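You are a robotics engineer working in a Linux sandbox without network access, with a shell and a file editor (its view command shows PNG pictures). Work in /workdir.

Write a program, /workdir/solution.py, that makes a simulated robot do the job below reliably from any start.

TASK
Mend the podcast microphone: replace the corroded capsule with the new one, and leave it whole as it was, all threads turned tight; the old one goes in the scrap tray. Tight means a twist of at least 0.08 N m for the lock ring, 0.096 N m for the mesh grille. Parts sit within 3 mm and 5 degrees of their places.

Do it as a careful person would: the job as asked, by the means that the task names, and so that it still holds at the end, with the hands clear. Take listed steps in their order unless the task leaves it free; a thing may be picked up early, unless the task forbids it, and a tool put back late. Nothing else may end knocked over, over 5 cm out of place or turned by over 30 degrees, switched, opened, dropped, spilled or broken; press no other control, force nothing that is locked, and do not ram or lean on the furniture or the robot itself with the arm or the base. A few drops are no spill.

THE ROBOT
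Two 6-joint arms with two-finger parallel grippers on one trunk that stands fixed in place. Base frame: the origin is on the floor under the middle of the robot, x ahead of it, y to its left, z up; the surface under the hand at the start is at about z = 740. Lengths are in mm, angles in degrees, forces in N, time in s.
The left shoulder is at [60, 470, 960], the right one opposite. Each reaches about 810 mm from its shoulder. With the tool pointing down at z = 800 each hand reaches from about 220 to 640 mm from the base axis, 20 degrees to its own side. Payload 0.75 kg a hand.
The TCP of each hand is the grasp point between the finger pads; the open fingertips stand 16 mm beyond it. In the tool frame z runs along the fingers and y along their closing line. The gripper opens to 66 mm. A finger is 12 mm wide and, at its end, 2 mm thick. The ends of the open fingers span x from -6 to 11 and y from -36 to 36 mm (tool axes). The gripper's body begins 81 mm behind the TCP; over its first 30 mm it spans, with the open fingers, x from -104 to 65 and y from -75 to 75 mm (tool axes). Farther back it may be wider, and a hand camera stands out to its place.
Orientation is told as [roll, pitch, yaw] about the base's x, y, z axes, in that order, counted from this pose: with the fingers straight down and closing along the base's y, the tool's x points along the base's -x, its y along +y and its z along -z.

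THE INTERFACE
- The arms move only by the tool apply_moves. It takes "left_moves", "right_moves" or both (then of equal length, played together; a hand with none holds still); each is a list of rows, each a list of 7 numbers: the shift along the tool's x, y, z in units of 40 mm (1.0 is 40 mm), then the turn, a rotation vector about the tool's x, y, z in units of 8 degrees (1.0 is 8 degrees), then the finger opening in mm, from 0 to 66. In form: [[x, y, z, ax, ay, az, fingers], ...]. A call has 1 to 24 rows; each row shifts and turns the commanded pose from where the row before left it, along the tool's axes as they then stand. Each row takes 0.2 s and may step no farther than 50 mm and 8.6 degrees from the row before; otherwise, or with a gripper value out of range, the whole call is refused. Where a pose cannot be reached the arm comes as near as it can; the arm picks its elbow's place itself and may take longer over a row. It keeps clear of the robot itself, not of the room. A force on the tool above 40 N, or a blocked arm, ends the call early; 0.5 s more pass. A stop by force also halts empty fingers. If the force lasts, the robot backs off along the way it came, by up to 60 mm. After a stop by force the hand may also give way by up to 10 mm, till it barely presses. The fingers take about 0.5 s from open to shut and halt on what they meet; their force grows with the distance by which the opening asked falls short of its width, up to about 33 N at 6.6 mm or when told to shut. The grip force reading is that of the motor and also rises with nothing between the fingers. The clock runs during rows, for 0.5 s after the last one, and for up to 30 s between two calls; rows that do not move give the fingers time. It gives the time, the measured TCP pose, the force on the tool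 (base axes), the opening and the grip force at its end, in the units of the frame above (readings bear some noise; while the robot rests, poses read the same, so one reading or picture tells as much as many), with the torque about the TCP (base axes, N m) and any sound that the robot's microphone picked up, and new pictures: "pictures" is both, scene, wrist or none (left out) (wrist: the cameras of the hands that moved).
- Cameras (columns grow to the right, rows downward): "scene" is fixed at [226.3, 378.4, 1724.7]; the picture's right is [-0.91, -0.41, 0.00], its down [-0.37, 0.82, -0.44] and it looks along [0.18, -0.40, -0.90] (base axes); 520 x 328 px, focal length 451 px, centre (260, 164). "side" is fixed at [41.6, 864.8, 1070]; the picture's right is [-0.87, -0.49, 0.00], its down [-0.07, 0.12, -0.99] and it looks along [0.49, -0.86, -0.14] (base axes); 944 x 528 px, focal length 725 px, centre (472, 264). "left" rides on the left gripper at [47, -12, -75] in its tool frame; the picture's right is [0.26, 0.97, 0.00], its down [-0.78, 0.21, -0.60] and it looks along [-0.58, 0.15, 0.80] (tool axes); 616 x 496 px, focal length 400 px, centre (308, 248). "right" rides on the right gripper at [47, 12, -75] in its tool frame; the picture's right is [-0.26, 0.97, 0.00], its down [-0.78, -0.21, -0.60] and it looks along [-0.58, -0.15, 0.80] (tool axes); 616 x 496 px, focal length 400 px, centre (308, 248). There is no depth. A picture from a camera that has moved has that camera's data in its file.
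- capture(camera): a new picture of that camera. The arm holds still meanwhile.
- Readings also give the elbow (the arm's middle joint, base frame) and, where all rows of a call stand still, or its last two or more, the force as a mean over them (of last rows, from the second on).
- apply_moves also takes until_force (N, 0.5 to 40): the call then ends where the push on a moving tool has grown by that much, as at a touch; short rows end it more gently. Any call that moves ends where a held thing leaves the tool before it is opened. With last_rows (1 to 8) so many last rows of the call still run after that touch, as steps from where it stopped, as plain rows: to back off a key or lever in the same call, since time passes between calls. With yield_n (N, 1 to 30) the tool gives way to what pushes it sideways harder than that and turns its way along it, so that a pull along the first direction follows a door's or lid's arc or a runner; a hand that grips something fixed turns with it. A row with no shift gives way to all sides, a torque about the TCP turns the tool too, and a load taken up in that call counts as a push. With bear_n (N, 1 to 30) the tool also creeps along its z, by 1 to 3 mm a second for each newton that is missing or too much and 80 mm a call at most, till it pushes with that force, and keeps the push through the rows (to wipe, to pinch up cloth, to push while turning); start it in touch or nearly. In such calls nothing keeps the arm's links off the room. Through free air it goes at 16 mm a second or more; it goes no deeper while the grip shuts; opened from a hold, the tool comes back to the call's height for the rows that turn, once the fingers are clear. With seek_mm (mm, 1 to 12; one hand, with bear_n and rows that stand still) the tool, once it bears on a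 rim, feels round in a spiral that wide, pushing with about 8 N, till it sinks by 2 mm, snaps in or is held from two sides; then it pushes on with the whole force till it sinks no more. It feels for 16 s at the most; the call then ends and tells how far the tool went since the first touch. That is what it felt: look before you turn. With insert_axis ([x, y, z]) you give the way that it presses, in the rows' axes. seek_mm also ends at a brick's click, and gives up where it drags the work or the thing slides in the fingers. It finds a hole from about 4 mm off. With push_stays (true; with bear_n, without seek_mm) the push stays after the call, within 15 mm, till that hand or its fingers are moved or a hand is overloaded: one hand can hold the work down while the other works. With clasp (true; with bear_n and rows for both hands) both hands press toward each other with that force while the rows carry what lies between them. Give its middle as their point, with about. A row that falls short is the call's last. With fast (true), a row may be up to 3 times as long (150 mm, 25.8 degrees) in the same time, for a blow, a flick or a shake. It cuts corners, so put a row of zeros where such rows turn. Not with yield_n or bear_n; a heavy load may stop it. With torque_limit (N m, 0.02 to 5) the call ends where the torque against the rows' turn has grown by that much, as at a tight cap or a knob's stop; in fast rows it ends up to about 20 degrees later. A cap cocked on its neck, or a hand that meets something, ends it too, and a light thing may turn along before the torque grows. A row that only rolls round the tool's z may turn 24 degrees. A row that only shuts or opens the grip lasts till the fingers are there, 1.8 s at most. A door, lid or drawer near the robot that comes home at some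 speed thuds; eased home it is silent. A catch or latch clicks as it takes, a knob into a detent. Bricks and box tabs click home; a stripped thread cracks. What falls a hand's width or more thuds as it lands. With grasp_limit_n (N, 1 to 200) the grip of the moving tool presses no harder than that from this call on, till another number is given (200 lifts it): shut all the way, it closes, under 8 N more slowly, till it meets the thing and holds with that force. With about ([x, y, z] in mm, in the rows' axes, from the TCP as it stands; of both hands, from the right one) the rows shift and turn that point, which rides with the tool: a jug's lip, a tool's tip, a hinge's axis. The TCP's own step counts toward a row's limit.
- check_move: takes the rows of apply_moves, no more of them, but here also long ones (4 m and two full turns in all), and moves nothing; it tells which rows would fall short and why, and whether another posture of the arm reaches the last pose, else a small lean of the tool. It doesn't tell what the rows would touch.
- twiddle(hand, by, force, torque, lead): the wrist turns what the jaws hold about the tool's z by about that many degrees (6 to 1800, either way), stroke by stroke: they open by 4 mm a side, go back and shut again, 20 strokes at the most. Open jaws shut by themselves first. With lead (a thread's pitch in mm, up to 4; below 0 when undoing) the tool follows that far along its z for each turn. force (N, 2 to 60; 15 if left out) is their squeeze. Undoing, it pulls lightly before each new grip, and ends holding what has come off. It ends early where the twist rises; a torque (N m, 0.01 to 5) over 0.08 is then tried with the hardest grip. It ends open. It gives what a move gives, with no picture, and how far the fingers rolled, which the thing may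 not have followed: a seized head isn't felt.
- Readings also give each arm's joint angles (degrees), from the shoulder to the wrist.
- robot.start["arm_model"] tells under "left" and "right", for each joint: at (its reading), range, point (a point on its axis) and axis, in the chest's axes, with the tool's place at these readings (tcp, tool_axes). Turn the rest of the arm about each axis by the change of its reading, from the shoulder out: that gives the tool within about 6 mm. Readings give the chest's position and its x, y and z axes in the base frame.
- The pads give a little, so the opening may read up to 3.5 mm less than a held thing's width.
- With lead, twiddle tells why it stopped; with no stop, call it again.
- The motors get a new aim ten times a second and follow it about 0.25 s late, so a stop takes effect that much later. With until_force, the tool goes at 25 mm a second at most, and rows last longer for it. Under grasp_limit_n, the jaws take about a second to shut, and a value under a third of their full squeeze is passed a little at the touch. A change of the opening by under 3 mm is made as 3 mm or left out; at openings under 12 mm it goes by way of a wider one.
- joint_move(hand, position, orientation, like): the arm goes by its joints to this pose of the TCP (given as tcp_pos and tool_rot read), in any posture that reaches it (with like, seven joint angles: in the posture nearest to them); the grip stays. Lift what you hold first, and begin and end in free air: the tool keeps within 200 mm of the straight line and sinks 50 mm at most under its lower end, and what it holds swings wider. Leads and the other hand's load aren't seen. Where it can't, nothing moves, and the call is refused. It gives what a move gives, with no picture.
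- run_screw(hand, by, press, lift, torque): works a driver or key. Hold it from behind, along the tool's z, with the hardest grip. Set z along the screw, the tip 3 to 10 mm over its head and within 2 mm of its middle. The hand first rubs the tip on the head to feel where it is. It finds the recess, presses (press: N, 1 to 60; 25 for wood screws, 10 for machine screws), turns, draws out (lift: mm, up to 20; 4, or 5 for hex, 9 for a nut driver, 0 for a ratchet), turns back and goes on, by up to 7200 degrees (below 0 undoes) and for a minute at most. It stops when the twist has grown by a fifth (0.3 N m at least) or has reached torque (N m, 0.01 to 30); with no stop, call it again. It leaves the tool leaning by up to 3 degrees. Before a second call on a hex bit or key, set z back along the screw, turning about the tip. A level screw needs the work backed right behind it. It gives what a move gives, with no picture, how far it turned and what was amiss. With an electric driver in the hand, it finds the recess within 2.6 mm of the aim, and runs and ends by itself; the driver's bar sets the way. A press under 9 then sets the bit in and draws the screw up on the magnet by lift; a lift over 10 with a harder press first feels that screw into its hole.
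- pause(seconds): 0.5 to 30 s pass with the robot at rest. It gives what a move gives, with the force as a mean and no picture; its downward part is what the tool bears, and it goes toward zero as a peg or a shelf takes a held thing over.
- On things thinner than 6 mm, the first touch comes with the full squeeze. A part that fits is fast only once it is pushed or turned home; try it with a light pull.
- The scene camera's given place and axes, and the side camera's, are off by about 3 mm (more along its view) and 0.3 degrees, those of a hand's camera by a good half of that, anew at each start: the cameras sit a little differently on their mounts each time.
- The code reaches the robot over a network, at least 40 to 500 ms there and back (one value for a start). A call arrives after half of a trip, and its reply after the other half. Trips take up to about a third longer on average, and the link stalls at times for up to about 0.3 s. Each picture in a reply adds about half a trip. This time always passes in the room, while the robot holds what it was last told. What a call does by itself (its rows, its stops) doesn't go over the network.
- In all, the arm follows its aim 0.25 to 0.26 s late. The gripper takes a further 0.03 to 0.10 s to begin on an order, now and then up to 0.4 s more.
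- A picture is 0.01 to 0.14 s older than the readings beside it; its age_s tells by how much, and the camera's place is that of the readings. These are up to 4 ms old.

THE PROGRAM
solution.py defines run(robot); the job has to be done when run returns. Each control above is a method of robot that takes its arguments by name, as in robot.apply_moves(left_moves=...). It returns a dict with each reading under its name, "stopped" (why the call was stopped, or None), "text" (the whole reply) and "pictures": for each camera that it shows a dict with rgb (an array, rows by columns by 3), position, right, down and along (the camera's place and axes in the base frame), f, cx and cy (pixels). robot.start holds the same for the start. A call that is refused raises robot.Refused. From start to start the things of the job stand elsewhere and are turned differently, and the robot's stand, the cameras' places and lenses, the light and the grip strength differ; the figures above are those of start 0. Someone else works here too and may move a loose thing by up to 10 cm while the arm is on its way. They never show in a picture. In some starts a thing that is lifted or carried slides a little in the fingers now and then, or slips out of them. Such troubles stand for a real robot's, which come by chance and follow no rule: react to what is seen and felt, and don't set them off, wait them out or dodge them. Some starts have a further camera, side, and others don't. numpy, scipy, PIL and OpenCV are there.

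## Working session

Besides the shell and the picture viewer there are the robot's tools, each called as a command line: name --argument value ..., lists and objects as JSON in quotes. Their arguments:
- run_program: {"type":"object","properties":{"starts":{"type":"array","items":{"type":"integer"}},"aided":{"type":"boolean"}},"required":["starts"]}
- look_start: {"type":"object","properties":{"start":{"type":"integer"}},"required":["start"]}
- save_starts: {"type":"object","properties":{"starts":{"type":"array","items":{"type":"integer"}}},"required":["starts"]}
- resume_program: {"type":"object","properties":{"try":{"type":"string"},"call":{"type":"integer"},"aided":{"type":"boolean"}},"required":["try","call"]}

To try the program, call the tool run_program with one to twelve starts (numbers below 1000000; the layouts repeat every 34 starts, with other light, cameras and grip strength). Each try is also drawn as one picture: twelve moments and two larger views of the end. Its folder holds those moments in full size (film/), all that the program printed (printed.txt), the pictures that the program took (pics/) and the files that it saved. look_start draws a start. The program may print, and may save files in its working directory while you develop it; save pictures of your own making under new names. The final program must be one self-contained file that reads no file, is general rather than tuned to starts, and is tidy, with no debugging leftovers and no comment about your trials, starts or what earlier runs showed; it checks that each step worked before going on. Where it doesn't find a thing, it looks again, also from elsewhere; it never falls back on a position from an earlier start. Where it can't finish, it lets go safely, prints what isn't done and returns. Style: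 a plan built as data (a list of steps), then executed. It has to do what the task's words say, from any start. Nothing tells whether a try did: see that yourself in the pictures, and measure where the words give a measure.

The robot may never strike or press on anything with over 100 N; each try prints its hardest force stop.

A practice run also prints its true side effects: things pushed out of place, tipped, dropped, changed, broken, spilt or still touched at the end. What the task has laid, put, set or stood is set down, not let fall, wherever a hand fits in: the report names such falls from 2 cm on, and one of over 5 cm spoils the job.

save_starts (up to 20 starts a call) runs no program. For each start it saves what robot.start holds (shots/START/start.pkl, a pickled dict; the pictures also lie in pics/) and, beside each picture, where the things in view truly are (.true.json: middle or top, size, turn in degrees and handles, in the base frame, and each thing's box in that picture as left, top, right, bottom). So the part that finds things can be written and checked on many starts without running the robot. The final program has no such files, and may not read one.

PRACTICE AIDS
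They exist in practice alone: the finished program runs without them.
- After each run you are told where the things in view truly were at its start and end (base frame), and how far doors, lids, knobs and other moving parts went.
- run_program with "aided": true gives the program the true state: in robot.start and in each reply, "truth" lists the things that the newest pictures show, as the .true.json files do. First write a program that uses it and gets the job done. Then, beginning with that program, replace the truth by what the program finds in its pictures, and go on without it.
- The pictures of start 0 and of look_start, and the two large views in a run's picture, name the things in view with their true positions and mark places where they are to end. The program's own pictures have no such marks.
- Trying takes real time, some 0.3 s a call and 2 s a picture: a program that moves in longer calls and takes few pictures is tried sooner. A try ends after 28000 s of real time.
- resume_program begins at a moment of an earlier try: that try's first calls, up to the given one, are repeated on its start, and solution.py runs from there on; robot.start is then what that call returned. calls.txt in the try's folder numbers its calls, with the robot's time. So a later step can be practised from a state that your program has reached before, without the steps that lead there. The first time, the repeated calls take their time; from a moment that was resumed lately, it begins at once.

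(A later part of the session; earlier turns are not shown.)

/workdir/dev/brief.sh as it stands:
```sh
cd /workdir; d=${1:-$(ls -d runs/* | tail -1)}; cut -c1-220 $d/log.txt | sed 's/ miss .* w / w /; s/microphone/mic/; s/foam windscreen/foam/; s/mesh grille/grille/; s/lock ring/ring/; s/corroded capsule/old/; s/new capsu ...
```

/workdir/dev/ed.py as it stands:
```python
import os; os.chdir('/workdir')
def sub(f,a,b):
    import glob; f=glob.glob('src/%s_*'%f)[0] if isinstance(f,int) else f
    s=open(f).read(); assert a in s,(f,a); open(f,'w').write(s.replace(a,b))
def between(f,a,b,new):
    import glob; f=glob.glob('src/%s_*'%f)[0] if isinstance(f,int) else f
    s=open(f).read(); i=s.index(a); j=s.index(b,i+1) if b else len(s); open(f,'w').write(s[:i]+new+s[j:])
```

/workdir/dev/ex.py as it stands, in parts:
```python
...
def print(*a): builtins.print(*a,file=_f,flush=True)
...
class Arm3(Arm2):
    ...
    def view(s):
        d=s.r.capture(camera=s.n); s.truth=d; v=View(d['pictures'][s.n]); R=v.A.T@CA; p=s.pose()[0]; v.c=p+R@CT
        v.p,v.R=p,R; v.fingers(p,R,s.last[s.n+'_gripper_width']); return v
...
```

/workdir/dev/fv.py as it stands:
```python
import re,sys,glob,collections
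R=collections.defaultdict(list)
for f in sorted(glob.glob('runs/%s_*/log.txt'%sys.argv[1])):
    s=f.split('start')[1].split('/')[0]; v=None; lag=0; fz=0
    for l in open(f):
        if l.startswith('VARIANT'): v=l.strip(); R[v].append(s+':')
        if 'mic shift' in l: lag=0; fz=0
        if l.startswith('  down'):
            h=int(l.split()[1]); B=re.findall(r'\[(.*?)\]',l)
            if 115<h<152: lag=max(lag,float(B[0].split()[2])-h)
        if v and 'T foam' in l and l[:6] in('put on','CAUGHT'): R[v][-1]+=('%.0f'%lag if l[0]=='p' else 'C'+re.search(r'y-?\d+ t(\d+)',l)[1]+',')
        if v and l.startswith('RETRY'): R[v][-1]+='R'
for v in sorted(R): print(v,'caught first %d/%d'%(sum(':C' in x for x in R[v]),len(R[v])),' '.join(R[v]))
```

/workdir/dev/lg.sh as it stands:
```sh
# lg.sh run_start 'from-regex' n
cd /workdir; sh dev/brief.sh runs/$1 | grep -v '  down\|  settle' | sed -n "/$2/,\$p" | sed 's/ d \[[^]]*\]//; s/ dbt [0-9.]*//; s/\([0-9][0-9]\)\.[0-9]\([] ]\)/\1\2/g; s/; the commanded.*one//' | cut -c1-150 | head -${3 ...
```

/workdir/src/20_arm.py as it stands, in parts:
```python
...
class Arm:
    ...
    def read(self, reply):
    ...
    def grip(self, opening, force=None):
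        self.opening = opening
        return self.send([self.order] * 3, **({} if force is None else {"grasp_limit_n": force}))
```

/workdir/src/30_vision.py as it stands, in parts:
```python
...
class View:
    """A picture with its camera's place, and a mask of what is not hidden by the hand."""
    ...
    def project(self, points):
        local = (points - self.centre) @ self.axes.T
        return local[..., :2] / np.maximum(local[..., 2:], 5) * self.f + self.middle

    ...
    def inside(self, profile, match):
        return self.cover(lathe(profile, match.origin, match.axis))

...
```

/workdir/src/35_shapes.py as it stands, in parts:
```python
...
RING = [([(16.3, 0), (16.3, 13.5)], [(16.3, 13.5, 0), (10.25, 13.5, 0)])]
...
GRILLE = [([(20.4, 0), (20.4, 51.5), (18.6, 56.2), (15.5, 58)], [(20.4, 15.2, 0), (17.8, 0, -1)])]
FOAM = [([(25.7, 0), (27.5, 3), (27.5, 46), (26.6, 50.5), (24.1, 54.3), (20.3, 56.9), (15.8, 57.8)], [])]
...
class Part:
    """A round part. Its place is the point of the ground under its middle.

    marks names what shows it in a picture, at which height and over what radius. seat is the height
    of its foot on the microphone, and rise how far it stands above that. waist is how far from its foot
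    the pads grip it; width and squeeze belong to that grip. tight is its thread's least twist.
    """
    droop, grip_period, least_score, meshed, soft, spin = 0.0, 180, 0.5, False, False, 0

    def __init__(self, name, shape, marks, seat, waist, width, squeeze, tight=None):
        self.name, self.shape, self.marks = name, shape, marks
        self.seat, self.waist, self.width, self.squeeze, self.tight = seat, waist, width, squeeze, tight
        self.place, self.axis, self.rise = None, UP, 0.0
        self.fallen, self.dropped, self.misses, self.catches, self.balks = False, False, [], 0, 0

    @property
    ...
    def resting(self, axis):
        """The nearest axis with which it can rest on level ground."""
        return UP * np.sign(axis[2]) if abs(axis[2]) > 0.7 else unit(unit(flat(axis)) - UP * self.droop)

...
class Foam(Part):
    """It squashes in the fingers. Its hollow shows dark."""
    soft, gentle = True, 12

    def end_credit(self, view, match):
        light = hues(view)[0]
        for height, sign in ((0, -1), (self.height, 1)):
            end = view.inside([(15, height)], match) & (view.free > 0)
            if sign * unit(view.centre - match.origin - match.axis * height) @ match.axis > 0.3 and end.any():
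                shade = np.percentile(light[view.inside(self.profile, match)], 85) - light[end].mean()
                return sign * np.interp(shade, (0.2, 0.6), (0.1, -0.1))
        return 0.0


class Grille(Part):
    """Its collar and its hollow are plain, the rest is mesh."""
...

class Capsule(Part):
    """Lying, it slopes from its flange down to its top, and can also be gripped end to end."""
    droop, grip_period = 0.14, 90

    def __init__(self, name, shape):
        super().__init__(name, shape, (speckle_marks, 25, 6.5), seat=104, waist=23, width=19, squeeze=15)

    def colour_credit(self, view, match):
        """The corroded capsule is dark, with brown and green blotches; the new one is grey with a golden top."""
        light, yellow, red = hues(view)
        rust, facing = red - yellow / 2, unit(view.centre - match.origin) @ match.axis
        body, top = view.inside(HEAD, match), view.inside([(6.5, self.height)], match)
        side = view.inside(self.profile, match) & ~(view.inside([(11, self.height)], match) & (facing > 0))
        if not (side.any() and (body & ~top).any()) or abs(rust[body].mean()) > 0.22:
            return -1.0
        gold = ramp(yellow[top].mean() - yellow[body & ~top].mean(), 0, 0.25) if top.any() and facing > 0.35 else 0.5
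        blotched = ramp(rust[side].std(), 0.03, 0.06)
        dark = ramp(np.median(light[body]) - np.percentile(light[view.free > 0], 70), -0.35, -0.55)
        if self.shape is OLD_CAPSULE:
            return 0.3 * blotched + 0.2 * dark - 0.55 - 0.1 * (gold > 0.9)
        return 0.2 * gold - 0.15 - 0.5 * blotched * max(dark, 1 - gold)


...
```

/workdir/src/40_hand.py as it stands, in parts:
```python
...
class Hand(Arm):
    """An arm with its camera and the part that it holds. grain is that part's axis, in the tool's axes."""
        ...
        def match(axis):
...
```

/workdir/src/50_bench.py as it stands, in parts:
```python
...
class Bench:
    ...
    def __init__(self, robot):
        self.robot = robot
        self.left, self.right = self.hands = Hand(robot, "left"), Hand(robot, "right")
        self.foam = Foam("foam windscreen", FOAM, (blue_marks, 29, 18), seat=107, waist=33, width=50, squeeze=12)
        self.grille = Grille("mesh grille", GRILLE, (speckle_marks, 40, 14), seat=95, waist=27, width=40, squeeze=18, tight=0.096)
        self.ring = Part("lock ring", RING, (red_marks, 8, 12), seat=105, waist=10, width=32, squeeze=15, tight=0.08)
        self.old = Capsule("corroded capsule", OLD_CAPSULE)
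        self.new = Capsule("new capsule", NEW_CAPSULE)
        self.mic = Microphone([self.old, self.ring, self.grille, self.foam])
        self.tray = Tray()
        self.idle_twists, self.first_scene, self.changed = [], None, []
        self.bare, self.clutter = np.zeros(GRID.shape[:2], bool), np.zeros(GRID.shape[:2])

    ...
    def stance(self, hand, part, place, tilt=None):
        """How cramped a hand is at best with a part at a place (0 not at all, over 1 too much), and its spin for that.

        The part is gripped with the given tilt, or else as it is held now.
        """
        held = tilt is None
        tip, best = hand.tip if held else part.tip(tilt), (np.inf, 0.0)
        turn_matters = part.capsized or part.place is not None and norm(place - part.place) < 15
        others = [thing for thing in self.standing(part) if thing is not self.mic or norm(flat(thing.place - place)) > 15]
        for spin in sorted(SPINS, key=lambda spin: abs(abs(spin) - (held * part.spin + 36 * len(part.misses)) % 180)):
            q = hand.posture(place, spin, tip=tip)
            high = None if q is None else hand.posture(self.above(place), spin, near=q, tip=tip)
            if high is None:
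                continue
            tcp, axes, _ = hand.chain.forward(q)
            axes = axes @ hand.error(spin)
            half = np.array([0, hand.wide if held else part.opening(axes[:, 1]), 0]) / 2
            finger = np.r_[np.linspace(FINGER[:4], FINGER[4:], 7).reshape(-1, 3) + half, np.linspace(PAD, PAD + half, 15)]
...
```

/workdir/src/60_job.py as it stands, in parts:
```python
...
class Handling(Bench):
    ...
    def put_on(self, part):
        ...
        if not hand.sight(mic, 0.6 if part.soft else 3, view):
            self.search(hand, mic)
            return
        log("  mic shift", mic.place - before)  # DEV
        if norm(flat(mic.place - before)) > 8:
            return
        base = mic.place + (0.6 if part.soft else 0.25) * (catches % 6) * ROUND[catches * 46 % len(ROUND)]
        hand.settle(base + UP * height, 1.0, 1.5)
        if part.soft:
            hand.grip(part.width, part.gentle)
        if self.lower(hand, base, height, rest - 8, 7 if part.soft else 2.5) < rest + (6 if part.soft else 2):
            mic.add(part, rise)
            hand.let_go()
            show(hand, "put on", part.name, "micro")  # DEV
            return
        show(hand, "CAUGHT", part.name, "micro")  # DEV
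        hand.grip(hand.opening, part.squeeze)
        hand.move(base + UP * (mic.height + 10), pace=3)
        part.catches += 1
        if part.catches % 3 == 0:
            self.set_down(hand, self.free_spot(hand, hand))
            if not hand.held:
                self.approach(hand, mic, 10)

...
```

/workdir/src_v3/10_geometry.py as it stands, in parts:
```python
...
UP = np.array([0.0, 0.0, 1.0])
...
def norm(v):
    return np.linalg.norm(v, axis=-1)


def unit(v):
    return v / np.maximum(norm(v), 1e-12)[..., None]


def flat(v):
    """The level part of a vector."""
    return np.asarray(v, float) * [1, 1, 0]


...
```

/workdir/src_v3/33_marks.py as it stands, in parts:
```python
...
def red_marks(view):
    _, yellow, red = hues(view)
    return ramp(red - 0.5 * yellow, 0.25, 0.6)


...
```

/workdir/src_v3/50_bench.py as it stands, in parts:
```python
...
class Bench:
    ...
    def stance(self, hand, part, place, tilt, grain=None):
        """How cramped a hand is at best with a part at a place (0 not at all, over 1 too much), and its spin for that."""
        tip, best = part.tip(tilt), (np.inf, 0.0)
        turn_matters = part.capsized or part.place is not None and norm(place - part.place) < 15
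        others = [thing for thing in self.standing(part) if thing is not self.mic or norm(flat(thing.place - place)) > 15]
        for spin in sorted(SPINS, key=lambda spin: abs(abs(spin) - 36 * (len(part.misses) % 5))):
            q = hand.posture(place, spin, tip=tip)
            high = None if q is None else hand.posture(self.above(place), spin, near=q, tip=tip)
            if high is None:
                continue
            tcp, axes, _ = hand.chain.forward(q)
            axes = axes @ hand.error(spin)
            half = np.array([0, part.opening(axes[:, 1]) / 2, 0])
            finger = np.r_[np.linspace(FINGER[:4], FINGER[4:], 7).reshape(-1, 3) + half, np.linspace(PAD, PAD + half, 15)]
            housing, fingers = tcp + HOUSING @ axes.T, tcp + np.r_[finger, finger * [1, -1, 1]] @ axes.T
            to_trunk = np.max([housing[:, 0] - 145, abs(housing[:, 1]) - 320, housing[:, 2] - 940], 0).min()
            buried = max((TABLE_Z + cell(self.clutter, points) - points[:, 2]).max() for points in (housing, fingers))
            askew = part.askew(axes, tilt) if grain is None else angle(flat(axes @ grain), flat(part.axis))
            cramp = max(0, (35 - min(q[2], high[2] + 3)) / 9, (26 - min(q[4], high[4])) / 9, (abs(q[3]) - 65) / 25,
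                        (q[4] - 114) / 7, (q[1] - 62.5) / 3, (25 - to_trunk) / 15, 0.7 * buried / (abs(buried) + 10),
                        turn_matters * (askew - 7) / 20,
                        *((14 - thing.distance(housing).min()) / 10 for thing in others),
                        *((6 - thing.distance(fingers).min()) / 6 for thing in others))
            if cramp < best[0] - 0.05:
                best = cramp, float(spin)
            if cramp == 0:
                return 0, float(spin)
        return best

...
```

run_program --starts '[100,55,16,53,2,41]' --aided true

```text
start 100: the program ran to its end; ended at 1342 s after 876 calls; force stops 0; side effects: none; picture: runs/050_start100/film.png
truly, at the start (base frame, mm): podcast microphone middle [394.0, -17.0, 796.0], turned -89.0 degrees; new capsule middle [265.0, -56.0, 755.0], turned -136.0 degrees; foam windscreen middle [394.0, -17.0, 876.0], turned -89.0 degrees; mesh grille middle [394.0, -17.0, 864.0], turned -89.0 degrees; scrap tray top [452.0, -170.0, 744.0], turned -90.0 degrees; capsule holder middle [312.0, -140.0, 746.0], turned 90.0 degrees; scrap tray middle [452.0, -170.0, 753.0], turned -90.0 degrees; black keycap middle [312.0, 356.0, 745.0], turned -84.0 degrees; orange keycap middle [372.0, 356.0, 745.0], turned -99.0 degrees; leaflet middle [658.0, 83.0, 873.0], turned -79.0 degrees; jog wheel middle [492.0, 350.0, 748.0], turned 90.0 degrees; purple keycap middle [312.0, 408.0, 745.0], turned -92.0 degrees; blue keycap middle [372.0, 408.0, 745.0], turned -84.0 degrees; green keycap middle [432.0, 408.0, 745.0], turned -90.0 degrees; red plug middle [358.0, -525.0, 745.0], turned 90.0 degrees
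truly, at the end (base frame, mm): podcast microphone middle [369.0, 16.0, 796.0], turned -87.0 degrees; new capsule middle [265.0, -56.0, 755.0], turned -136.0 degrees; foam windscreen middle [369.0, 16.0, 876.0], turned 81.0 degrees; mesh grille middle [369.0, 16.0, 864.0], turned -87.0 degrees; scrap tray top [452.0, -170.0, 744.0], turned -90.0 degrees; capsule holder middle [312.0, -140.0, 746.0], turned 90.0 degrees; scrap tray middle [452.0, -170.0, 753.0], turned -90.0 degrees; red plug middle [358.0, -565.0, 745.0], turned 90.0 degrees; red plug middle [358.0, -525.0, 745.0], turned 90.0 degrees; leaflet middle [658.0, 83.0, 873.0], turned -79.0 degrees; red patch lead middle [474.0, -545.0, 742.0]; orange keycap middle [372.0, 356.0, 745.0], turned -99.0 degrees; black keycap middle [312.0, 356.0, 745.0], turned -84.0 degrees; jog wheel middle [492.0, 350.0, 748.0], turned 90.0 degrees; blue keycap middle [372.0, 408.0, 745.0], turned -84.0 degrees; green keycap middle [432.0, 408.0, 745.0], turned -90.0 degrees
The microphone is mended.

start 55: the program ran to its end; ended at 1501 s after 914 calls; force stops 0; side effects: none; picture: runs/050_start55/film.png
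truly, at the start (base frame, mm): podcast microphone middle [483.0, 104.0, 796.0], turned -33.0 degrees; new capsule middle [382.0, -184.0, 755.0], turned -69.0 degrees; foam windscreen middle [483.0, 104.0, 876.0], turned -33.0 degrees; mesh grille middle [483.0, 104.0, 864.0], turned -33.0 degrees; scrap tray top [556.0, -63.0, 744.0], turned 146.0 degrees; capsule holder middle [412.0, -90.0, 746.0], turned 90.0 degrees; scrap tray middle [556.0, -63.0, 753.0], turned 146.0 degrees; black keycap middle [412.0, 406.0, 745.0], turned -84.0 degrees; orange keycap middle [472.0, 406.0, 745.0], turned -99.0 degrees; purple keycap middle [412.0, 458.0, 745.0], turned -92.0 degrees; blue keycap middle [472.0, 458.0, 745.0], turned -84.0 degrees
truly, at the end (base frame, mm): podcast microphone middle [470.0, 117.0, 796.0], turned -32.0 degrees; new capsule middle [382.0, -184.0, 755.0], turned -69.0 degrees; foam windscreen middle [470.0, 116.0, 876.0], turned 21.0 degrees; mesh grille middle [470.0, 117.0, 864.0], turned -32.0 degrees; scrap tray top [556.0, -63.0, 744.0], turned 146.0 degrees; scrap tray middle [556.0, -63.0, 753.0], turned 146.0 degrees; capsule holder middle [412.0, -90.0, 746.0], turned 90.0 degrees; leaflet middle [746.0, 147.0, 873.0], turned -87.0 degrees; orange keycap middle [472.0, 406.0, 745.0], turned -99.0 degrees; red plug middle [458.0, -515.0, 745.0], turned 90.0 degrees; black keycap middle [412.0, 406.0, 745.0], turned -84.0 degrees; red plug middle [458.0, -475.0, 745.0], turned 90.0 degrees; jog wheel middle [592.0, 400.0, 748.0], turned 90.0 degrees; blue keycap middle [472.0, 458.0, 745.0], turned -84.0 degrees; green keycap middle [532.0, 458.0, 745.0], turned -90.0 degrees; purple keycap middle [412.0, 458.0, 745.0], turned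 -92.0 degrees
The microphone is mended.

start 16: the program ran to its end; ended at 1256 s after 849 calls; force stops 0; side effects: none; picture: runs/050_start16/film.png
truly, at the start (base frame, mm): podcast microphone middle [477.0, 94.0, 796.0], turned -130.0 degrees; new capsule middle [362.0, 72.0, 755.0], turned 24.0 degrees; foam windscreen middle [477.0, 94.0, 876.0], turned -130.0 degrees; mesh grille middle [477.0, 94.0, 864.0], turned -130.0 degrees; scrap tray top [502.0, -70.0, 744.0], turned -90.0 degrees; capsule holder middle [362.0, -40.0, 746.0], turned 90.0 degrees; scrap tray middle [502.0, -70.0, 753.0], turned -90.0 degrees
truly, at the end (base frame, mm): podcast microphone middle [467.0, 110.0, 796.0], turned -129.0 degrees; new capsule middle [362.0, 72.0, 755.0], turned 24.0 degrees; foam windscreen middle [466.0, 110.0, 876.0], turned 22.0 degrees; mesh grille middle [467.0, 110.0, 864.0], turned -129.0 degrees; scrap tray top [502.0, -70.0, 744.0], turned -90.0 degrees; capsule holder middle [362.0, -40.0, 746.0], turned 90.0 degrees; scrap tray middle [502.0, -70.0, 753.0], turned -90.0 degrees; leaflet middle [746.0, 66.0, 873.0], turned -84.0 degrees; red plug middle [408.0, -465.0, 745.0], turned 90.0 degrees; red plug middle [408.0, -425.0, 745.0], turned 90.0 degrees; jog wheel middle [542.0, 450.0, 748.0], turned 90.0 degrees; orange keycap middle [422.0, 456.0, 745.0], turned -99.0 degrees; black keycap middle [362.0, 456.0, 745.0], turned -84.0 degrees; red patch lead middle [524.0, -445.0, 742.0]; green keycap middle [482.0, 508.0, 745.0], turned -90.0 degrees; blue keycap middle [422.0, 508.0, 745.0], turned -84.0 degrees
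The microphone is mended.

start 53: the program ran to its end; ended at 1369 s after 983 calls; force stops 0; side effects: none; picture: runs/050_start53/film.png
truly, at the start (base frame, mm): podcast microphone middle [519.0, 141.0, 796.0], turned -140.0 degrees; new capsule middle [397.0, 31.0, 755.0], turned -179.0 degrees; foam windscreen middle [519.0, 141.0, 876.0], turned -140.0 degrees; mesh grille middle [519.0, 141.0, 864.0], turned -140.0 degrees; scrap tray top [497.0, -62.0, 744.0], turned -91.0 degrees; capsule holder middle [412.0, -90.0, 746.0], turned 90.0 degrees; scrap tray middle [497.0, -62.0, 753.0], turned -91.0 degrees; black keycap middle [412.0, 406.0, 745.0], turned -84.0 degrees; orange keycap middle [472.0, 406.0, 745.0], turned -99.0 degrees; purple keycap middle [412.0, 458.0, 745.0], turned -92.0 degrees; blue keycap middle [472.0, 458.0, 745.0], turned -84.0 degrees
truly, at the end (base frame, mm): podcast microphone middle [504.0, 153.0, 796.0], turned -139.0 degrees; new capsule middle [397.0, 31.0, 755.0], turned -179.0 degrees; foam windscreen middle [503.0, 153.0, 876.0], turned 107.0 degrees; mesh grille middle [504.0, 153.0, 864.0], turned -139.0 degrees; scrap tray top [497.0, -62.0, 744.0], turned -91.0 degrees; scrap tray middle [497.0, -62.0, 753.0], turned -91.0 degrees; orange keycap middle [472.0, 406.0, 745.0], turned -99.0 degrees; jog wheel middle [592.0, 400.0, 748.0], turned 90.0 degrees; leaflet middle [801.0, 99.0, 873.0], turned -104.0 degrees; black keycap middle [412.0, 406.0, 745.0], turned -84.0 degrees; capsule holder middle [412.0, -90.0, 746.0], turned 90.0 degrees; red plug middle [458.0, -515.0, 745.0], turned 90.0 degrees; red plug middle [458.0, -475.0, 745.0], turned 90.0 degrees; green keycap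 middle [532.0, 458.0, 745.0], turned -90.0 degrees; blue keycap middle [472.0, 458.0, 745.0], turned -84.0 degrees; purple keycap middle [412.0, 458.0, 745.0], turned -92.0 degrees
The microphone is mended.

start 2: the program ran to its end; ended at 1416 s after 976 calls; force stops 0; side effects: none; picture: runs/050_start2/film.png
truly, at the start (base frame, mm): podcast microphone middle [495.0, 108.0, 796.0], turned -62.0 degrees; new capsule middle [313.0, 88.0, 755.0], turned 75.0 degrees; foam windscreen middle [495.0, 108.0, 876.0], turned -62.0 degrees; mesh grille middle [495.0, 108.0, 864.0], turned -62.0 degrees; scrap tray top [502.0, -70.0, 744.0], turned -90.0 degrees; capsule holder middle [362.0, -40.0, 746.0], turned 90.0 degrees; scrap tray middle [502.0, -70.0, 753.0], turned -90.0 degrees; black keycap middle [362.0, 456.0, 745.0], turned -84.0 degrees; orange keycap middle [422.0, 456.0, 745.0], turned -99.0 degrees; purple keycap middle [362.0, 508.0, 745.0], turned -92.0 degrees; blue keycap middle [422.0, 508.0, 745.0], turned -84.0 degrees; jog wheel middle [542.0, 450.0, 748.0], turned 90.0 degrees; red plug middle [408.0, -425.0, 745.0], turned 90.0 degrees; green keycap middle [482.0, 508.0, 745.0], turned -90.0 degrees; leaflet middle [730.0, 148.0, 873.0], turned -99.0 degrees; red keycap middle [362.0, 560.0, 745.0], turned -94.0 degrees
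truly, at the end (base frame, mm): podcast microphone middle [475.0, 125.0, 796.0], turned -63.0 degrees; new capsule middle [313.0, 88.0, 755.0], turned 75.0 degrees; foam windscreen middle [475.0, 124.0, 876.0], turned 168.0 degrees; mesh grille middle [475.0, 125.0, 864.0], turned -63.0 degrees; scrap tray top [502.0, -70.0, 744.0], turned -90.0 degrees; scrap tray middle [502.0, -70.0, 753.0], turned -90.0 degrees; capsule holder middle [362.0, -40.0, 746.0], turned 90.0 degrees; leaflet middle [730.0, 148.0, 873.0], turned -99.0 degrees; red plug middle [408.0, -465.0, 745.0], turned 90.0 degrees; jog wheel middle [542.0, 450.0, 748.0], turned 90.0 degrees; orange keycap middle [422.0, 456.0, 745.0], turned -99.0 degrees; black keycap middle [362.0, 456.0, 745.0], turned -84.0 degrees; red patch lead middle [524.0, -445.0, 742.0]; green keycap middle [482.0, 508.0, 745.0], turned -90.0 degrees; blue keycap middle [422.0, 508.0, 745.0], turned -84.0 degrees; purple keycap middle [362.0, 508.0, 745.0], turned -92.0 degrees
Trying again, because the left hand was stopped on its way.
The microphone is mended.

start 41: the program ran to its end; ended at 1155 s after 837 calls; force stops 0; side effects: none; picture: runs/050_start41/film.png
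truly, at the start (base frame, mm): podcast microphone middle [369.0, 97.0, 796.0], turned -101.0 degrees; new capsule middle [387.0, -48.0, 755.0], turned -75.0 degrees; foam windscreen middle [369.0, 97.0, 876.0], turned -101.0 degrees; mesh grille middle [369.0, 97.0, 864.0], turned -101.0 degrees; scrap tray top [402.0, -170.0, 744.0], turned -90.0 degrees; capsule holder middle [262.0, -140.0, 746.0], turned 90.0 degrees; orange keycap middle [322.0, 356.0, 745.0], turned -99.0 degrees; black keycap middle [262.0, 356.0, 745.0], turned -84.0 degrees; leaflet middle [606.0, 106.0, 873.0], turned -93.0 degrees; scrap tray middle [402.0, -170.0, 753.0], turned -90.0 degrees; jog wheel middle [442.0, 350.0, 748.0], turned 90.0 degrees; blue keycap middle [322.0, 408.0, 745.0], turned -84.0 degrees; purple keycap middle [262.0, 408.0, 745.0], turned -92.0 degrees; green keycap middle [382.0, 408.0, 745.0], turned -90.0 degrees; white keycap middle [322.0, 460.0, 745.0], turned -99.0 degrees; red keycap middle [262.0, 460.0, 745.0], turned -94.0 degrees
truly, at the end (base frame, mm): podcast microphone middle [369.0, 96.0, 796.0], turned -102.0 degrees; new capsule middle [387.0, -48.0, 755.0], turned -75.0 degrees; foam windscreen middle [369.0, 95.0, 876.0], turned 132.0 degrees; mesh grille middle [369.0, 96.0, 864.0], turned -102.0 degrees; scrap tray top [402.0, -170.0, 744.0], turned -90.0 degrees; leaflet middle [606.0, 106.0, 873.0], turned -93.0 degrees; red plug middle [308.0, -565.0, 745.0], turned 90.0 degrees; red plug middle [308.0, -525.0, 745.0], turned 90.0 degrees; jog wheel middle [442.0, 350.0, 748.0], turned 90.0 degrees; capsule holder middle [262.0, -140.0, 746.0], turned 90.0 degrees; orange keycap middle [322.0, 356.0, 745.0], turned -99.0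 degrees; scrap tray middle [402.0, -170.0, 753.0], turned -90.0 degrees; red patch lead middle [424.0, -545.0, 742.0]; black keycap middle [262.0, 356.0, 745.0], turned -84.0 degrees; green keycap middle [382.0, 408.0, 745.0], turned -90.0 degrees; blue keycap middle [322.0, 408.0, 745.0], turned -84.0 degrees
The microphone is mended.
```

```bash
cd /workdir; python3 dev/fv.py 050
```

```text
VARIANT 0 12 caught first 3/18 100:3 100:7 100:C2,C1,2 16:1 16:1 16:2 2:2 2:3 2:0 41:3 41:1 41:1 53:C2,1 53:C2,4 53:7 55:2 55:3 55:0
VARIANT 0 3 caught first 3/18 100:2 100:5 100:6 16:0 16:3 16:5 2:2 2:0 2:1 41:0 41:0 41:0 53:2 53:C2,2 53:0 55:C2,1 55:C1,C0,1 55:2
VARIANT 84 12 caught first 2/18 100:2 100:0 100:2 16:2 16:1 16:1 2:2 2:2 2:0 41:4 41:5 41:C3,7 53:C0,1 53:2 53:0 55:3 55:4 55:3
VARIANT 84 3 caught first 4/18 100:1 100:6 100:6 16:0 16:0 16:C2,0 2:C1,0 2:R4 2:3 41:0 41:0 41:2 53:0 53:C0,2 53:C1,2 55:2 55:1 55:2
```

```bash
cd /workdir; cat > /tmp/e.py <<'E'
exec(open('/workdir/dev/ed.py').read())
sub(60,'''        if part.soft:
            hand.grip(part.width, part.gentle)
''','')
sub(60,'''        hand.grip(hand.opening, part.squeeze)
''','')
sub(35,'''    soft, gentle = True, 12
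''','''    soft = True
''')
sub(35,'''    droop, grip_period, least_score, meshed, soft, spin = 0.0, 180, 0.5, False, False, 0''','''    droop, grip_period, least_score, meshed, soft = 0.0, 180, 0.5, False, False''')
sub(50,'''abs(abs(spin) - (held * part.spin + 36 * len(part.misses)) % 180)''','''abs(abs(spin) - 36 * (len(part.misses) % 5))''')
E
python3 /tmp/e.py; grep -B3 RETRY runs/050_start2/log.txt | cut -c1-260; grep -c STOPPED runs/050*/log.txt; echo; sh dev/lg.sh 048_start60 'SLIPPED.*grille' 34
```

```text
  #137 hold foam windscreen [2.8 0.1 41.7] [0.2 0.1] d [-0.1 0.1 -0.2 0.1 -0.1] score 0.85
STOPPED t1013 at [474.2 120.3 900.7] miss [0.6 0.9 -3.5] spin 83 F [7.9 -6.5 1.2] tw 0.00 w 50.3 stopped in row 16 (left hand): the held thing left the tool; the commanded pose is now the measured one 
  #138 hold foam windscreen [2.8 -0.0 41.7] [0.1 0.2] d [-0.1 -0.0 -0.0 0.1 0.1] score 0.85
RETRY the left hand was stopped on its way
runs/050_start100/log.txt:14
runs/050_start16/log.txt:12
runs/050_start2/log.txt:12
runs/050_start41/log.txt:11
runs/050_start53/log.txt:10
runs/050_start55/log.txt:11

SLIPPED t225 at [550 331 774] w 10  heard: thud T micro 487 195 796 y-113 t0 | grille 439 297 769 y-30 t0
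  #36 see mic [489 199 738] score 0.91
  #37 see grille [488 200 834] score 0.26 like -1.00
  changes [362. 318.] [554. 216.] 2
  #38 see grille [593 119 736] score 0.49 like 0.02
  #39 see grille [650 238 702] score 0.33 ax [-0.2 1.0 -0.0] like -0.23
  #40 see grille [558 142 746] score 0.44 like 0.01
  #41 see grille [628 349 702] score 0.24 ax [0.9 0.4 0.0] like -1.00
  #42 see grille [384 316 683] score 0.21 ax [0.0 -0.0 -1.0] like -1.00
  #43 see grille [611 120 684] score 0.07 ax [-0.1 -0.0 -1.0] like -1.00
  #44 see grille [540 152 681] score 0.06 ax [0.2 -0.1 -1.0] like -1.00
  #45 see grille [508 177 748] score 0.50 like 0.06
  #46 see grille [695 223 704] score 0.26 ax [0.9 0.3 -0.0] like -1.00
  #47 see grille [785 -41 702] score 0.27 ax [1.0 -0.0 0.0] like -1.00
  #48 see grille [405 89 736] score 0.67 like -0.18
  #49 see grille [509 160 701] score 0.24 ax [-0.5 -0.9 -0.0] like -1.00
  #50 see grille [519 188 750] score 0.43 like -0.01
  #51 see grille [624 299 705] score 0.30 ax [-0.0 -1.0 -0.0] like -1.00
  #52 see grille [681 202 702] score 0.29 ax [0.7 -0.7 0.0] like -1.00
  #53 see grille [650 242 702] score 0.42 ax [0.2 -1.0 0.0] like -0.60
  #54 see grille [653 235 701] score 0.34 ax [-0.2 1.0 -0.0] like -0.16
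  #55 see grille [630 336 701] score 0.25 ax [1.0 -0.3 0.0] like -1.00
  #56 see grille [600 387 703] score 0.08 ax [1.0 -0.1 -0.0] like -1.00
  #57 see grille [764 424 704] score 0.27 ax [1.0 0.2 0.0] like -1.00
  #58 see grille [551 156 700] score 0.49 ax [-0.9 0.4 -0.0] like 0.03
  #59 see grille [649 239 703] score 0.33 ax [-0.3 1.0 0.0] like -0.34
  #60 see grille [538 20 703] score 0.27 ax [0.2 -1.0 -0.0] like -1.00
  #61 see grille [614 -65 702] score 0.13 ax [-0.1 -1.0 -0.0] like -1.00
  #62 see grille [598 160 684] score 0.07 ax [-0.1 -0.1 -1.0] like -1.00
  #63 see grille [507 208 748] score 0.61 like -0.08
  #64 see grille [526 83 685] score 0.21 ax [0.1 -0.0 -1.0] like -1.00
  #65 see grille [539 20 704] score 0.27 ax [0.1 -1.0 0.0] like -1.00
  #66 see grille [752 -47 702] score 0.23 ax [1.0 -0.0 -0.0] like -1.00
  #67 see grille [489 193 750] score 0.47 like -0.30
```

```bash
cd /workdir; sh dev/lg.sh 048_start60 'set the mesh' 14; grep -n "changes\|FELL" runs/048_start60/log.txt | cut -c1-200; grep "see mesh grille \[4[2-6][0-9].[0-9] [23][0189][0-9]" runs/048_start60/log.txt | cut -c1-200 | head; grep -B8 FELL runs/048_start60/log.txt | tail -9 | cut -c1-200; ls runs/048_start60/pics | grep scene
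```

```text
51:  changes [408. 306.] 1
55:FELL [421.6 306.9 738.5] [0.0 0.0 1.0] T foam windscreen 421 305 769 y-104 t0
106:  changes [362. 318.] [554. 216.] 2
162:  changes [362. 318.] [554. 216.] 2
181:FELL [519.3 215.2 751.3] [0.0 0.0 1.0] T mesh grille 439 297 769 y-30 t0
229:  changes [512. 342.] [362. 320.] 2
233:FELL [524.1 343.3 738.7] [0.0 0.0 1.0] T lock ring 522 343 747 y99 t0
  #72 see mesh grille [438.1 283.4 737.4] d [-7.5 2.9 -2.6 -0.9 -0.8] score 0.37 dbt 5.94 like -0.37
RETRY the lock ring has slipped from the fingers
SLIPPED t529 at [515.7 343.7 772.6] miss [-0.3 1.7 -3.4] spin 0 F [-3.8 1.4 -2.0] tw 0.09 w 0.0  heard: thud T micro 487 194 796 y-113 t0 | lock ring 522 343 747 y99 t0
  #118 see microphone [490.0 199.2 738.3] d [1.6 -1.4 -2.8 0.6 -0.3] score 0.92 dbt 0.20
  #119 see lock ring [479.8 203.9 847.3] d [-8.6 3.8 -4.2 0.4 0.9] score 0.62 dbt 0.63 like -0.38
  changes [512. 342.] [362. 320.] 2
  #120 see lock ring [523.4 341.6 725.9] d [1.4 -0.4 -0.6 -0.1 -0.1] score 0.90 dbt 6.73 ax [0.0 -0.0 -1.0] like 0.45
  #121 see lock ring [523.1 341.6 726.2] d [11.0 -0.4 -0.3 -0.0 -0.3] score 0.92 dbt 6.78 ax [0.0 -0.0 -1.0] like 0.47
  #122 see lock ring [524.1 343.3 738.7] d [1.1 1.7 -1.3 0.5 0.3] score 0.98 dbt 3.27 like 0.53
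FELL [524.1 343.3 738.7] [0.0 0.0 1.0] T lock ring 522 343 747 y99 t0
000_scene.json
000_scene.png
012_scene.json
012_scene.png
078_scene.json
078_scene.png
165_scene.json
165_scene.png
217_scene.json
217_scene.png
306_scene.json
306_scene.png
```

```bash
cd /workdir; sed -n '84,100p' runs/048_start60/log.txt | grep -v settle | cut -c1-230; sed -n '175,181p' runs/048_start60/log.txt | cut -c1-200; python3 - <<'E'
from PIL import Image
a=[Image.open('/workdir/runs/048_start60/pics/%s_scene.png'%n).crop((60,40,400,300)).resize((680,520),Image.LANCZOS) for n in('012','165')]
im=Image.new('RGB',(1360,520)); im.paste(a[0],(0,0)); im.paste(a[1],(680,0)); im.save('/workdir/t.png')
E
```

```text
grip mesh grille t186 at [486.6 200.2 838.5] miss [0.1 0.1 -0.1] spin -159 F [5.9 -2.7 0.8] tw -0.01 w 39.8  
undone t196 at [487.2 199.8 837.0] miss [-0.3 -0.2 0.4] spin 159 F [1.1 -1.7 -0.6] tw -0.04 w 56.6  T micro 487 195 796 y-113 t0 | mesh grille 487 195 867 y76 t0
== set the mesh grille aside t196
way mesh grille left 0 cramp 0.00
  #34 see microphone [487.0 199.7 739.9] d [0.5 -0.4 -0.2 -0.1 0.2] score 0.60 dbt 0.13
  #35 see microphone [487.7 200.0 740.4] d [0.6 0.3 0.5 0.1 0.1] score 0.62 dbt 0.09
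grip mesh grille t213 at [487.9 200.2 839.4] miss [0.2 0.1 0.5] spin 0 F [4.4 -2.9 0.2] tw 0.02 w 40.0  
lift stays 1.00 comes 0.53 t216 at [486.7 199.9 850.0] miss [-1.1 -0.4 -0.4] spin 0 F [1.5 -0.7 -1.1] tw 0.03 w 40.0  T micro 487 195 796 y-113 t0 | mesh grille 486 195 879 y76 t0
spot [552.0 330.0 740.0] [0.0 0.0 1.0] cramp 0.00 1
  #105 see mesh grille [754.7 411.2 704.1] d [2.1 7.9 7.4 -5.2 0.8] score 0.34 dbt 4.44 ax [0.4 -0.9 -0.0] like -0.29
  #106 see mesh grille [502.9 205.9 748.4] d [-9.6 -4.5 -1.5 3.3 -2.9] score 0.62 dbt 1.08 like -0.06
  #107 see mesh grille [755.3 492.9 701.6] d [-0.7 -2.2 -1.2 6.9 0.3] score 0.21 dbt 2.70 ax [0.8 0.6 -0.0] like -1.00
  #108 see mesh grille [624.0 361.3 703.5] d [1.6 -15.9 -7.1 11.7 0.9] score 0.29 dbt 2.64 ax [-0.2 1.0 -0.0] like -1.00
  #109 see mesh grille [658.1 217.3 703.4] d [0.8 5.7 2.4 12.9 -0.4] score 0.27 dbt 2.82 ax [0.2 -1.0 0.0] like -1.00
  #110 see mesh grille [519.3 215.2 751.3] d [17.1 6.6 1.6 1.3 -7.2] score 0.49 dbt 1.59 like 0.05
FELL [519.3 215.2 751.3] [0.0 0.0 1.0] T mesh grille 439 297 769 y-30 t0
```

View /workdir/t.png

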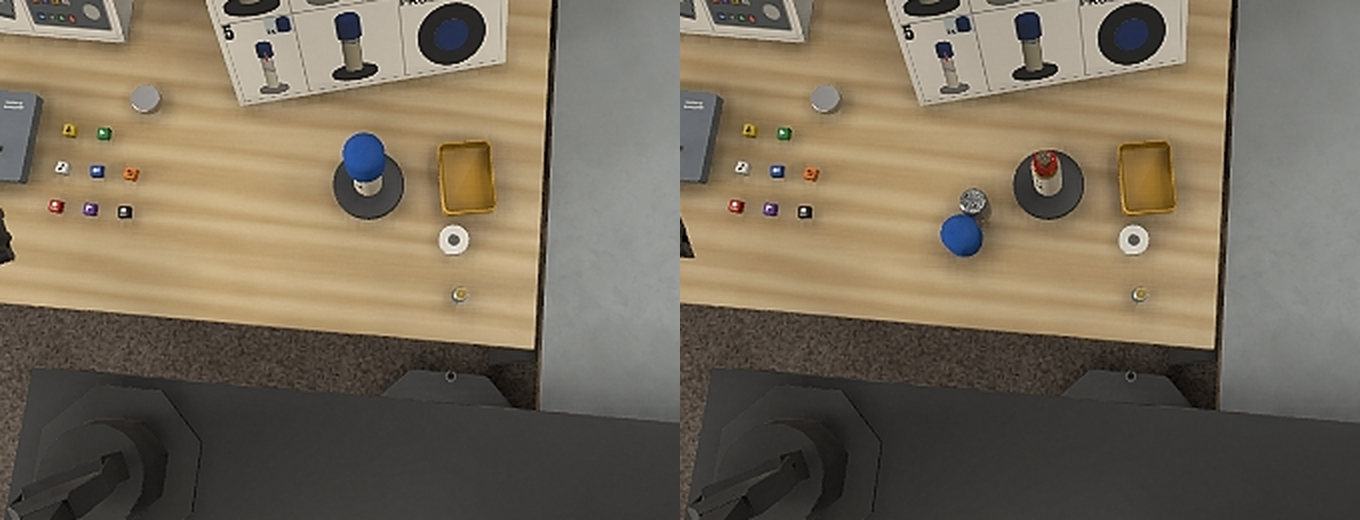

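```bash
cd /workdir; cat > dev/vv.py <<'E'
import pickle,glob,sys,os
os.chdir('/tmp'); 
src=''.join(open(f).read() for f in sorted(glob.glob('/workdir/src/*.py')))
exec(src); log=lambda *a:None; seen=lambda *a,**k:None; show=seen
np.set_printoptions(precision=1,suppress=True,linewidth=200)
from PIL import Image
def load(f):
    d=pickle.load(open(f,'rb')); rgb=cv2.imdecode(d['png'],1)
    v=View(dict(position=d['centre'],right=d['axes'][0],down=d['axes'][1],along=d['axes'][2],f=d['f'],cx=d['middle'][0]+.5,cy=d['middle'][1]+.5,rgb=rgb)); v.free=cv2.imdecode(d['free'],0)
    d['view']=v; d['file']=f.split('runs/')[1]; return d
def files(name,pat='0[45]*'):
    return [f for f in sorted(glob.glob('/workdir/runs/%s/v*.pkl'%pat)) if name in pickle.load(open(f,'rb'))['name']]
def crop(d,mm=40,n=200):
    v=d['view']; mid=d['origin']+d['axis']*7; u=v.project(mid); r=mm*v.f/norm(mid-v.centre)
    im=np.array(Image.fromarray(v.rgb).crop((int(u[0]-r),int(u[1]-r),int(u[0]+r),int(u[1]+r))).resize((n,n),Image.BICUBIC))
    cv2.putText(im,'%s t%d'%(d['file'].replace('_start','/').replace('.pkl',''),d['T'].get('tilt',0)),(2,12),0,.4,(255,255,255),1); return im
def sheet(ims,cols):
    ims=ims+[ims[0]*0]*(-len(ims)%cols); Image.fromarray(np.vstack([np.hstack(ims[i:i+cols]) for i in range(0,len(ims),cols)])).save('/workdir/t.png')
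E
python3 - <<'E'
exec(open('/workdir/dev/vv.py').read())
F=files('ring'); print(len(F)); sheet([crop(load(f),32) for f in F[:28]],7)
E
```

```text
12
```

View /workdir/t.png

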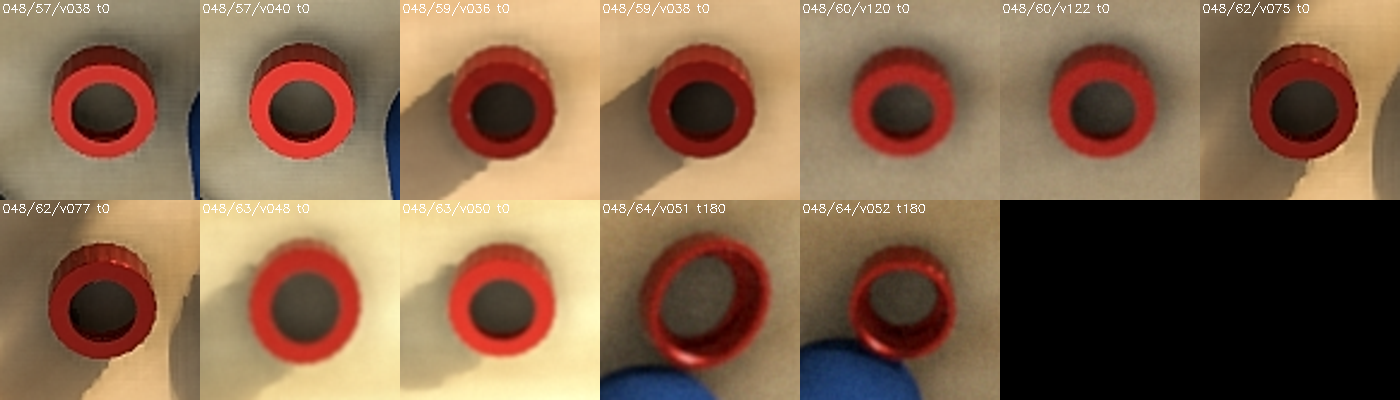

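```bash
cd /workdir; cat > /tmp/e.py <<'E'
exec(open('/workdir/dev/ed.py').read())
sub(35,'''class Capsule(Part):''','''class Ring(Part):
    """Its narrow hole is at its top."""

    def end_credit(self, view, match):
        red, hole = red_marks(view), view.inside([(10.25, self.height)], match)
        lip = view.inside([(14, self.height)], match) & ~hole
        end_on = abs(unit(view.centre - match.origin) @ match.axis) > 0.7
        return 0.4 * (red[lip].mean() - red[hole].mean() - 0.6) if end_on and lip.any() and hole.any() else 0.0


class Capsule(Part):''')
sub(50,'self.ring = Part(','self.ring = Ring(')
E
python3 /tmp/e.py; cat >> dev/vv.py <<'E'
class H:
    lean_doubt=.7
    fit=Hand.fit
def parts():
    return dict(foam=Foam("foam windscreen", FOAM, (blue_marks, 29, 18), seat=107, waist=33, width=50, squeeze=12),grille=Grille("mesh grille", GRILLE, (speckle_marks, 40, 14), seat=95, waist=27, width=40, squeeze=18, tight=0.096),ring=Ring("lock ring", RING, (red_marks, 8, 12), seat=105, waist=10, width=32, squeeze=15, tight=0.08))
def both(name,f):
    d=load(f); v=d['view']; p=parts()[name]; p.dropped=True; h=H(); h.p=d['p']; out=[]
    place=flat(d['origin']+d['axis']*p.height/2)+UP*740
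    for s in (1,-1):
        a=p.resting(d['axis'])*s*(np.sign(d['axis'][2]) if abs(d['axis'][2])>.7 else 1); p.attitudes=lambda:[a]; m=h.fit(v,p,place,6); out.append('%s %.2f%+.2f'%(m.axis,m.score,p.end_credit(v,m)))
    print(d['file'],'t%d'%d['T'].get('tilt',0),*out)
E
python3 - <<'E'
exec(open('/workdir/dev/vv.py').read())
for f in files('ring'): both('ring',f)
E
```

```text
048_start57/v038.pkl t0 [ 0. -0.  1.] 1.00+0.04 [ 0.  0. -1.] 0.91-0.13
048_start57/v040.pkl t0 [ 0. -0.  1.] 0.96+0.06 [-0.  0. -1.] 0.86-0.14
048_start59/v036.pkl t0 [ 0. -0.  1.] 0.95+0.03 [ 0. -0. -1.] 0.84-0.17
048_start59/v038.pkl t0 [ 0. -0.  1.] 0.95+0.04 [ 0. -0. -1.] 0.81-0.15
048_start60/v120.pkl t0 [-0.  0.  1.] 0.91+0.02 [ 0. -0. -1.] 0.90-0.14
048_start60/v122.pkl t0 [ 0. -0.  1.] 0.99+0.05 [ 0.  0. -1.] 0.87-0.14
048_start62/v075.pkl t0 [0. 0. 1.] 0.98+0.06 [-0. -0. -1.] 0.86-0.13
048_start62/v077.pkl t0 [ 0. -0.  1.] 0.98+0.05 [-0.  0. -1.] 0.90-0.13
048_start63/v048.pkl t0 [-0.  0.  1.] 0.94+0.09 [ 0.1  0.  -1. ] 0.73-0.02
048_start63/v050.pkl t0 [0. 0. 1.] 0.94+0.06 [ 0. -0. -1.] 0.83-0.17
048_start64/v051.pkl t180 [-0.2 -0.1  1. ] 0.80+0.06 [ 0.  0. -1.] 0.73+0.09
048_start64/v052.pkl t180 [-0.1  0.   1. ] 0.72-0.03 [ 0.  0. -1.] 0.71+0.08
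```

```bash
cd /workdir; sh dev/lg.sh 048_start58 'SLIPPED.*ring' 8; echo; sh dev/lg.sh 049_start53 'SLIPPED t450' 60 | cut -c1-170
```

```text
SLIPPED t378 at [304 227 773] w 0.0  T micro 288 60 796 y-63 t0 | ring 286 65 871 y142 t40
  #38 see mic [289 63 741] score 0.86
  #39 see ring [287 69 868] score 0.57 like 0.12
FELL [287 69 868] [0.0 0.0 1.0] T ring 286 65 871 y142 t40

SLIPPED t450 at [502 239 908] w 49  T micro 501 154 796 y-140 t0 | foam 485 262 769 y159 t180
  #60 see mic [502 154 739] score 0.80
  #61 see foam [499 164 843] score 0.40 like -0.50
  changes [484. 260.] [580. 148.] 2
  #62 see foam [486 262 681] score 1.00 ax [0.0 0.0 -1.0] like 0.65
  #63 see foam [486 262 681] score 1.00 ax [0.0 0.0 -1.0] like 0.65
  #64 see foam [486 262 682] score 1.00 ax [0.0 0.0 -1.0] like 0.65
FELL [486 262 739] [-0.0 -0.0 -1.0] T foam 485 262 769 y159 t180
way foam left -40 cramp 0.00
  #65 see foam [485 262 684] score 1.00 ax [0.0 -0.0 -1.0]
  #66 see foam [486 262 684] score 1.00 ax [0.0 0.0 -1.0]
STOPPED t483 at [486 262 741] w 49 stopped in row 3 (left hand): the held thing left the tool 
grip foam t484 at [486 262 741] w 49  
spot [398 316 740] [-1.0 -0.1 -0.0] cramp 0.08 50
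RETRY the foam has slipped from the fingers
SLIPPED t508 at [399 315 774] w 49  T micro 501 154 796 y-140 t0 | foam 403 316 798 y-78 t91
  changes [406. 306.] [578. 150.] 2
  #67 see foam [379 307 707] score 1.00 ax [-1.0 -0.2 -0.0] like 0.50
  #68 see foam [379 307 707] score 1.00 ax [-1.0 -0.2 -0.0] like 0.50
  #69 see foam [379 307 707] score 1.00 ax [-1.0 -0.2 -0.0] like 0.55
FELL [407 313 738] [-1.0 -0.2 -0.0] T foam 406 313 767 y-78 t90
way foam left 0 cramp 0.00
  #70 see foam [379 307 709] score 0.98 ax [-1.0 -0.2 -0.0]
  #71 see foam [379 308 709] score 0.96 ax [-1.0 -0.2 0.0]
STOPPED t546 at [403 312 741] w 49 stopped in row 3 (left hand): the held thing left the tool 
grip foam t547 at [403 312 741] w 49  
spot [442 286 740] [0.9 0.3 -0.0] cramp 0.10 5
  #72 see foam [466 294 710] score 0.95 ax [0.9 0.3 0.0]
set down t576 at [442 285 735] w 65  T foam 440 284 767 y111 t90 | micro 501 154 796 y-140 t0
way foam left -40 cramp 0.04
  #73 see foam [466 294 709] score 1.00 ax [0.9 0.3 -0.0]
  #74 see foam [467 294 710] score 0.89 ax [0.9 0.3 -0.0]
STOPPED t596 at [444 285 741] w 44 stopped in row 3 (left hand): the held thing left the tool 
grip foam t597 at [444 285 741] w 50  
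RETRY the foam has slipped from the fingers
SLIPPED t602 at [412 279 934] w 50  heard: thud T micro 501 154 796 y-140 t0 | foam 437 281 767 y132 t90
  #75 see mic [502 154 739] score 0.80
  #76 see foam [499 164 840] score 0.42 like -0.48
  changes [434. 272.] [580. 150.] 2
  #77 see foam [459 299 708] score 1.00 ax [0.7 0.7 0.0] like 0.55
  #78 see foam [459 299 709] score 1.00 ax [0.7 0.7 0.0] like 0.55
  #79 see foam [459 299 709] score 1.00 ax [0.7 0.7 0.0] like 0.55
FELL [437 280 739] [0.7 0.7 0.0] T foam 437 281 767 y132 t90
way foam left -40 cramp 0.37
  #80 see foam [458 299 709] score 1.00 ax [0.7 0.7 -0.0]
  #81 see foam [458 299 710] score 0.92 ax [0.7 0.7 -0.0]
grip foam t635 at [439 283 740] w 51  
STOPPED t636 at [440 285 754] w 50 stopped in row 3 (left hand): the held thing left the tool 
STOPPED t639 at [440 286 759] w 50 stopped in row 2 (left hand): the held thing left the tool 
RETRY the left hand was stopped on its way up
spot [374 316 740] [0.9 -0.4 -0.0] cramp 0.04 60
  #82 see foam [391 303 711] score 0.85 ax [0.8 -0.5 0.0]
set down t674 at [376 312 737] w 65  T foam 366 319 767 y58 t90 | micro 501 154 796 y-140 t0
way foam left -40 cramp 0.00
  #83 see foam [390 303 710] score 0.98 ax [0.8 -0.5 -0.0]
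  #84 see foam [391 303 710] score 0.85 ax [0.8 -0.5 -0.0]
STOPPED t689 at [370 316 742] w 50 stopped in row 3 (left hand): the held thing left the tool 
grip foam t691 at [370 316 741] w 49  
  #85 hold foam [28 0.0 30] [-44 0.1] score 0.78
spot [424 276 740] [0.0 0.0 1.0] cramp 0.00 1
```

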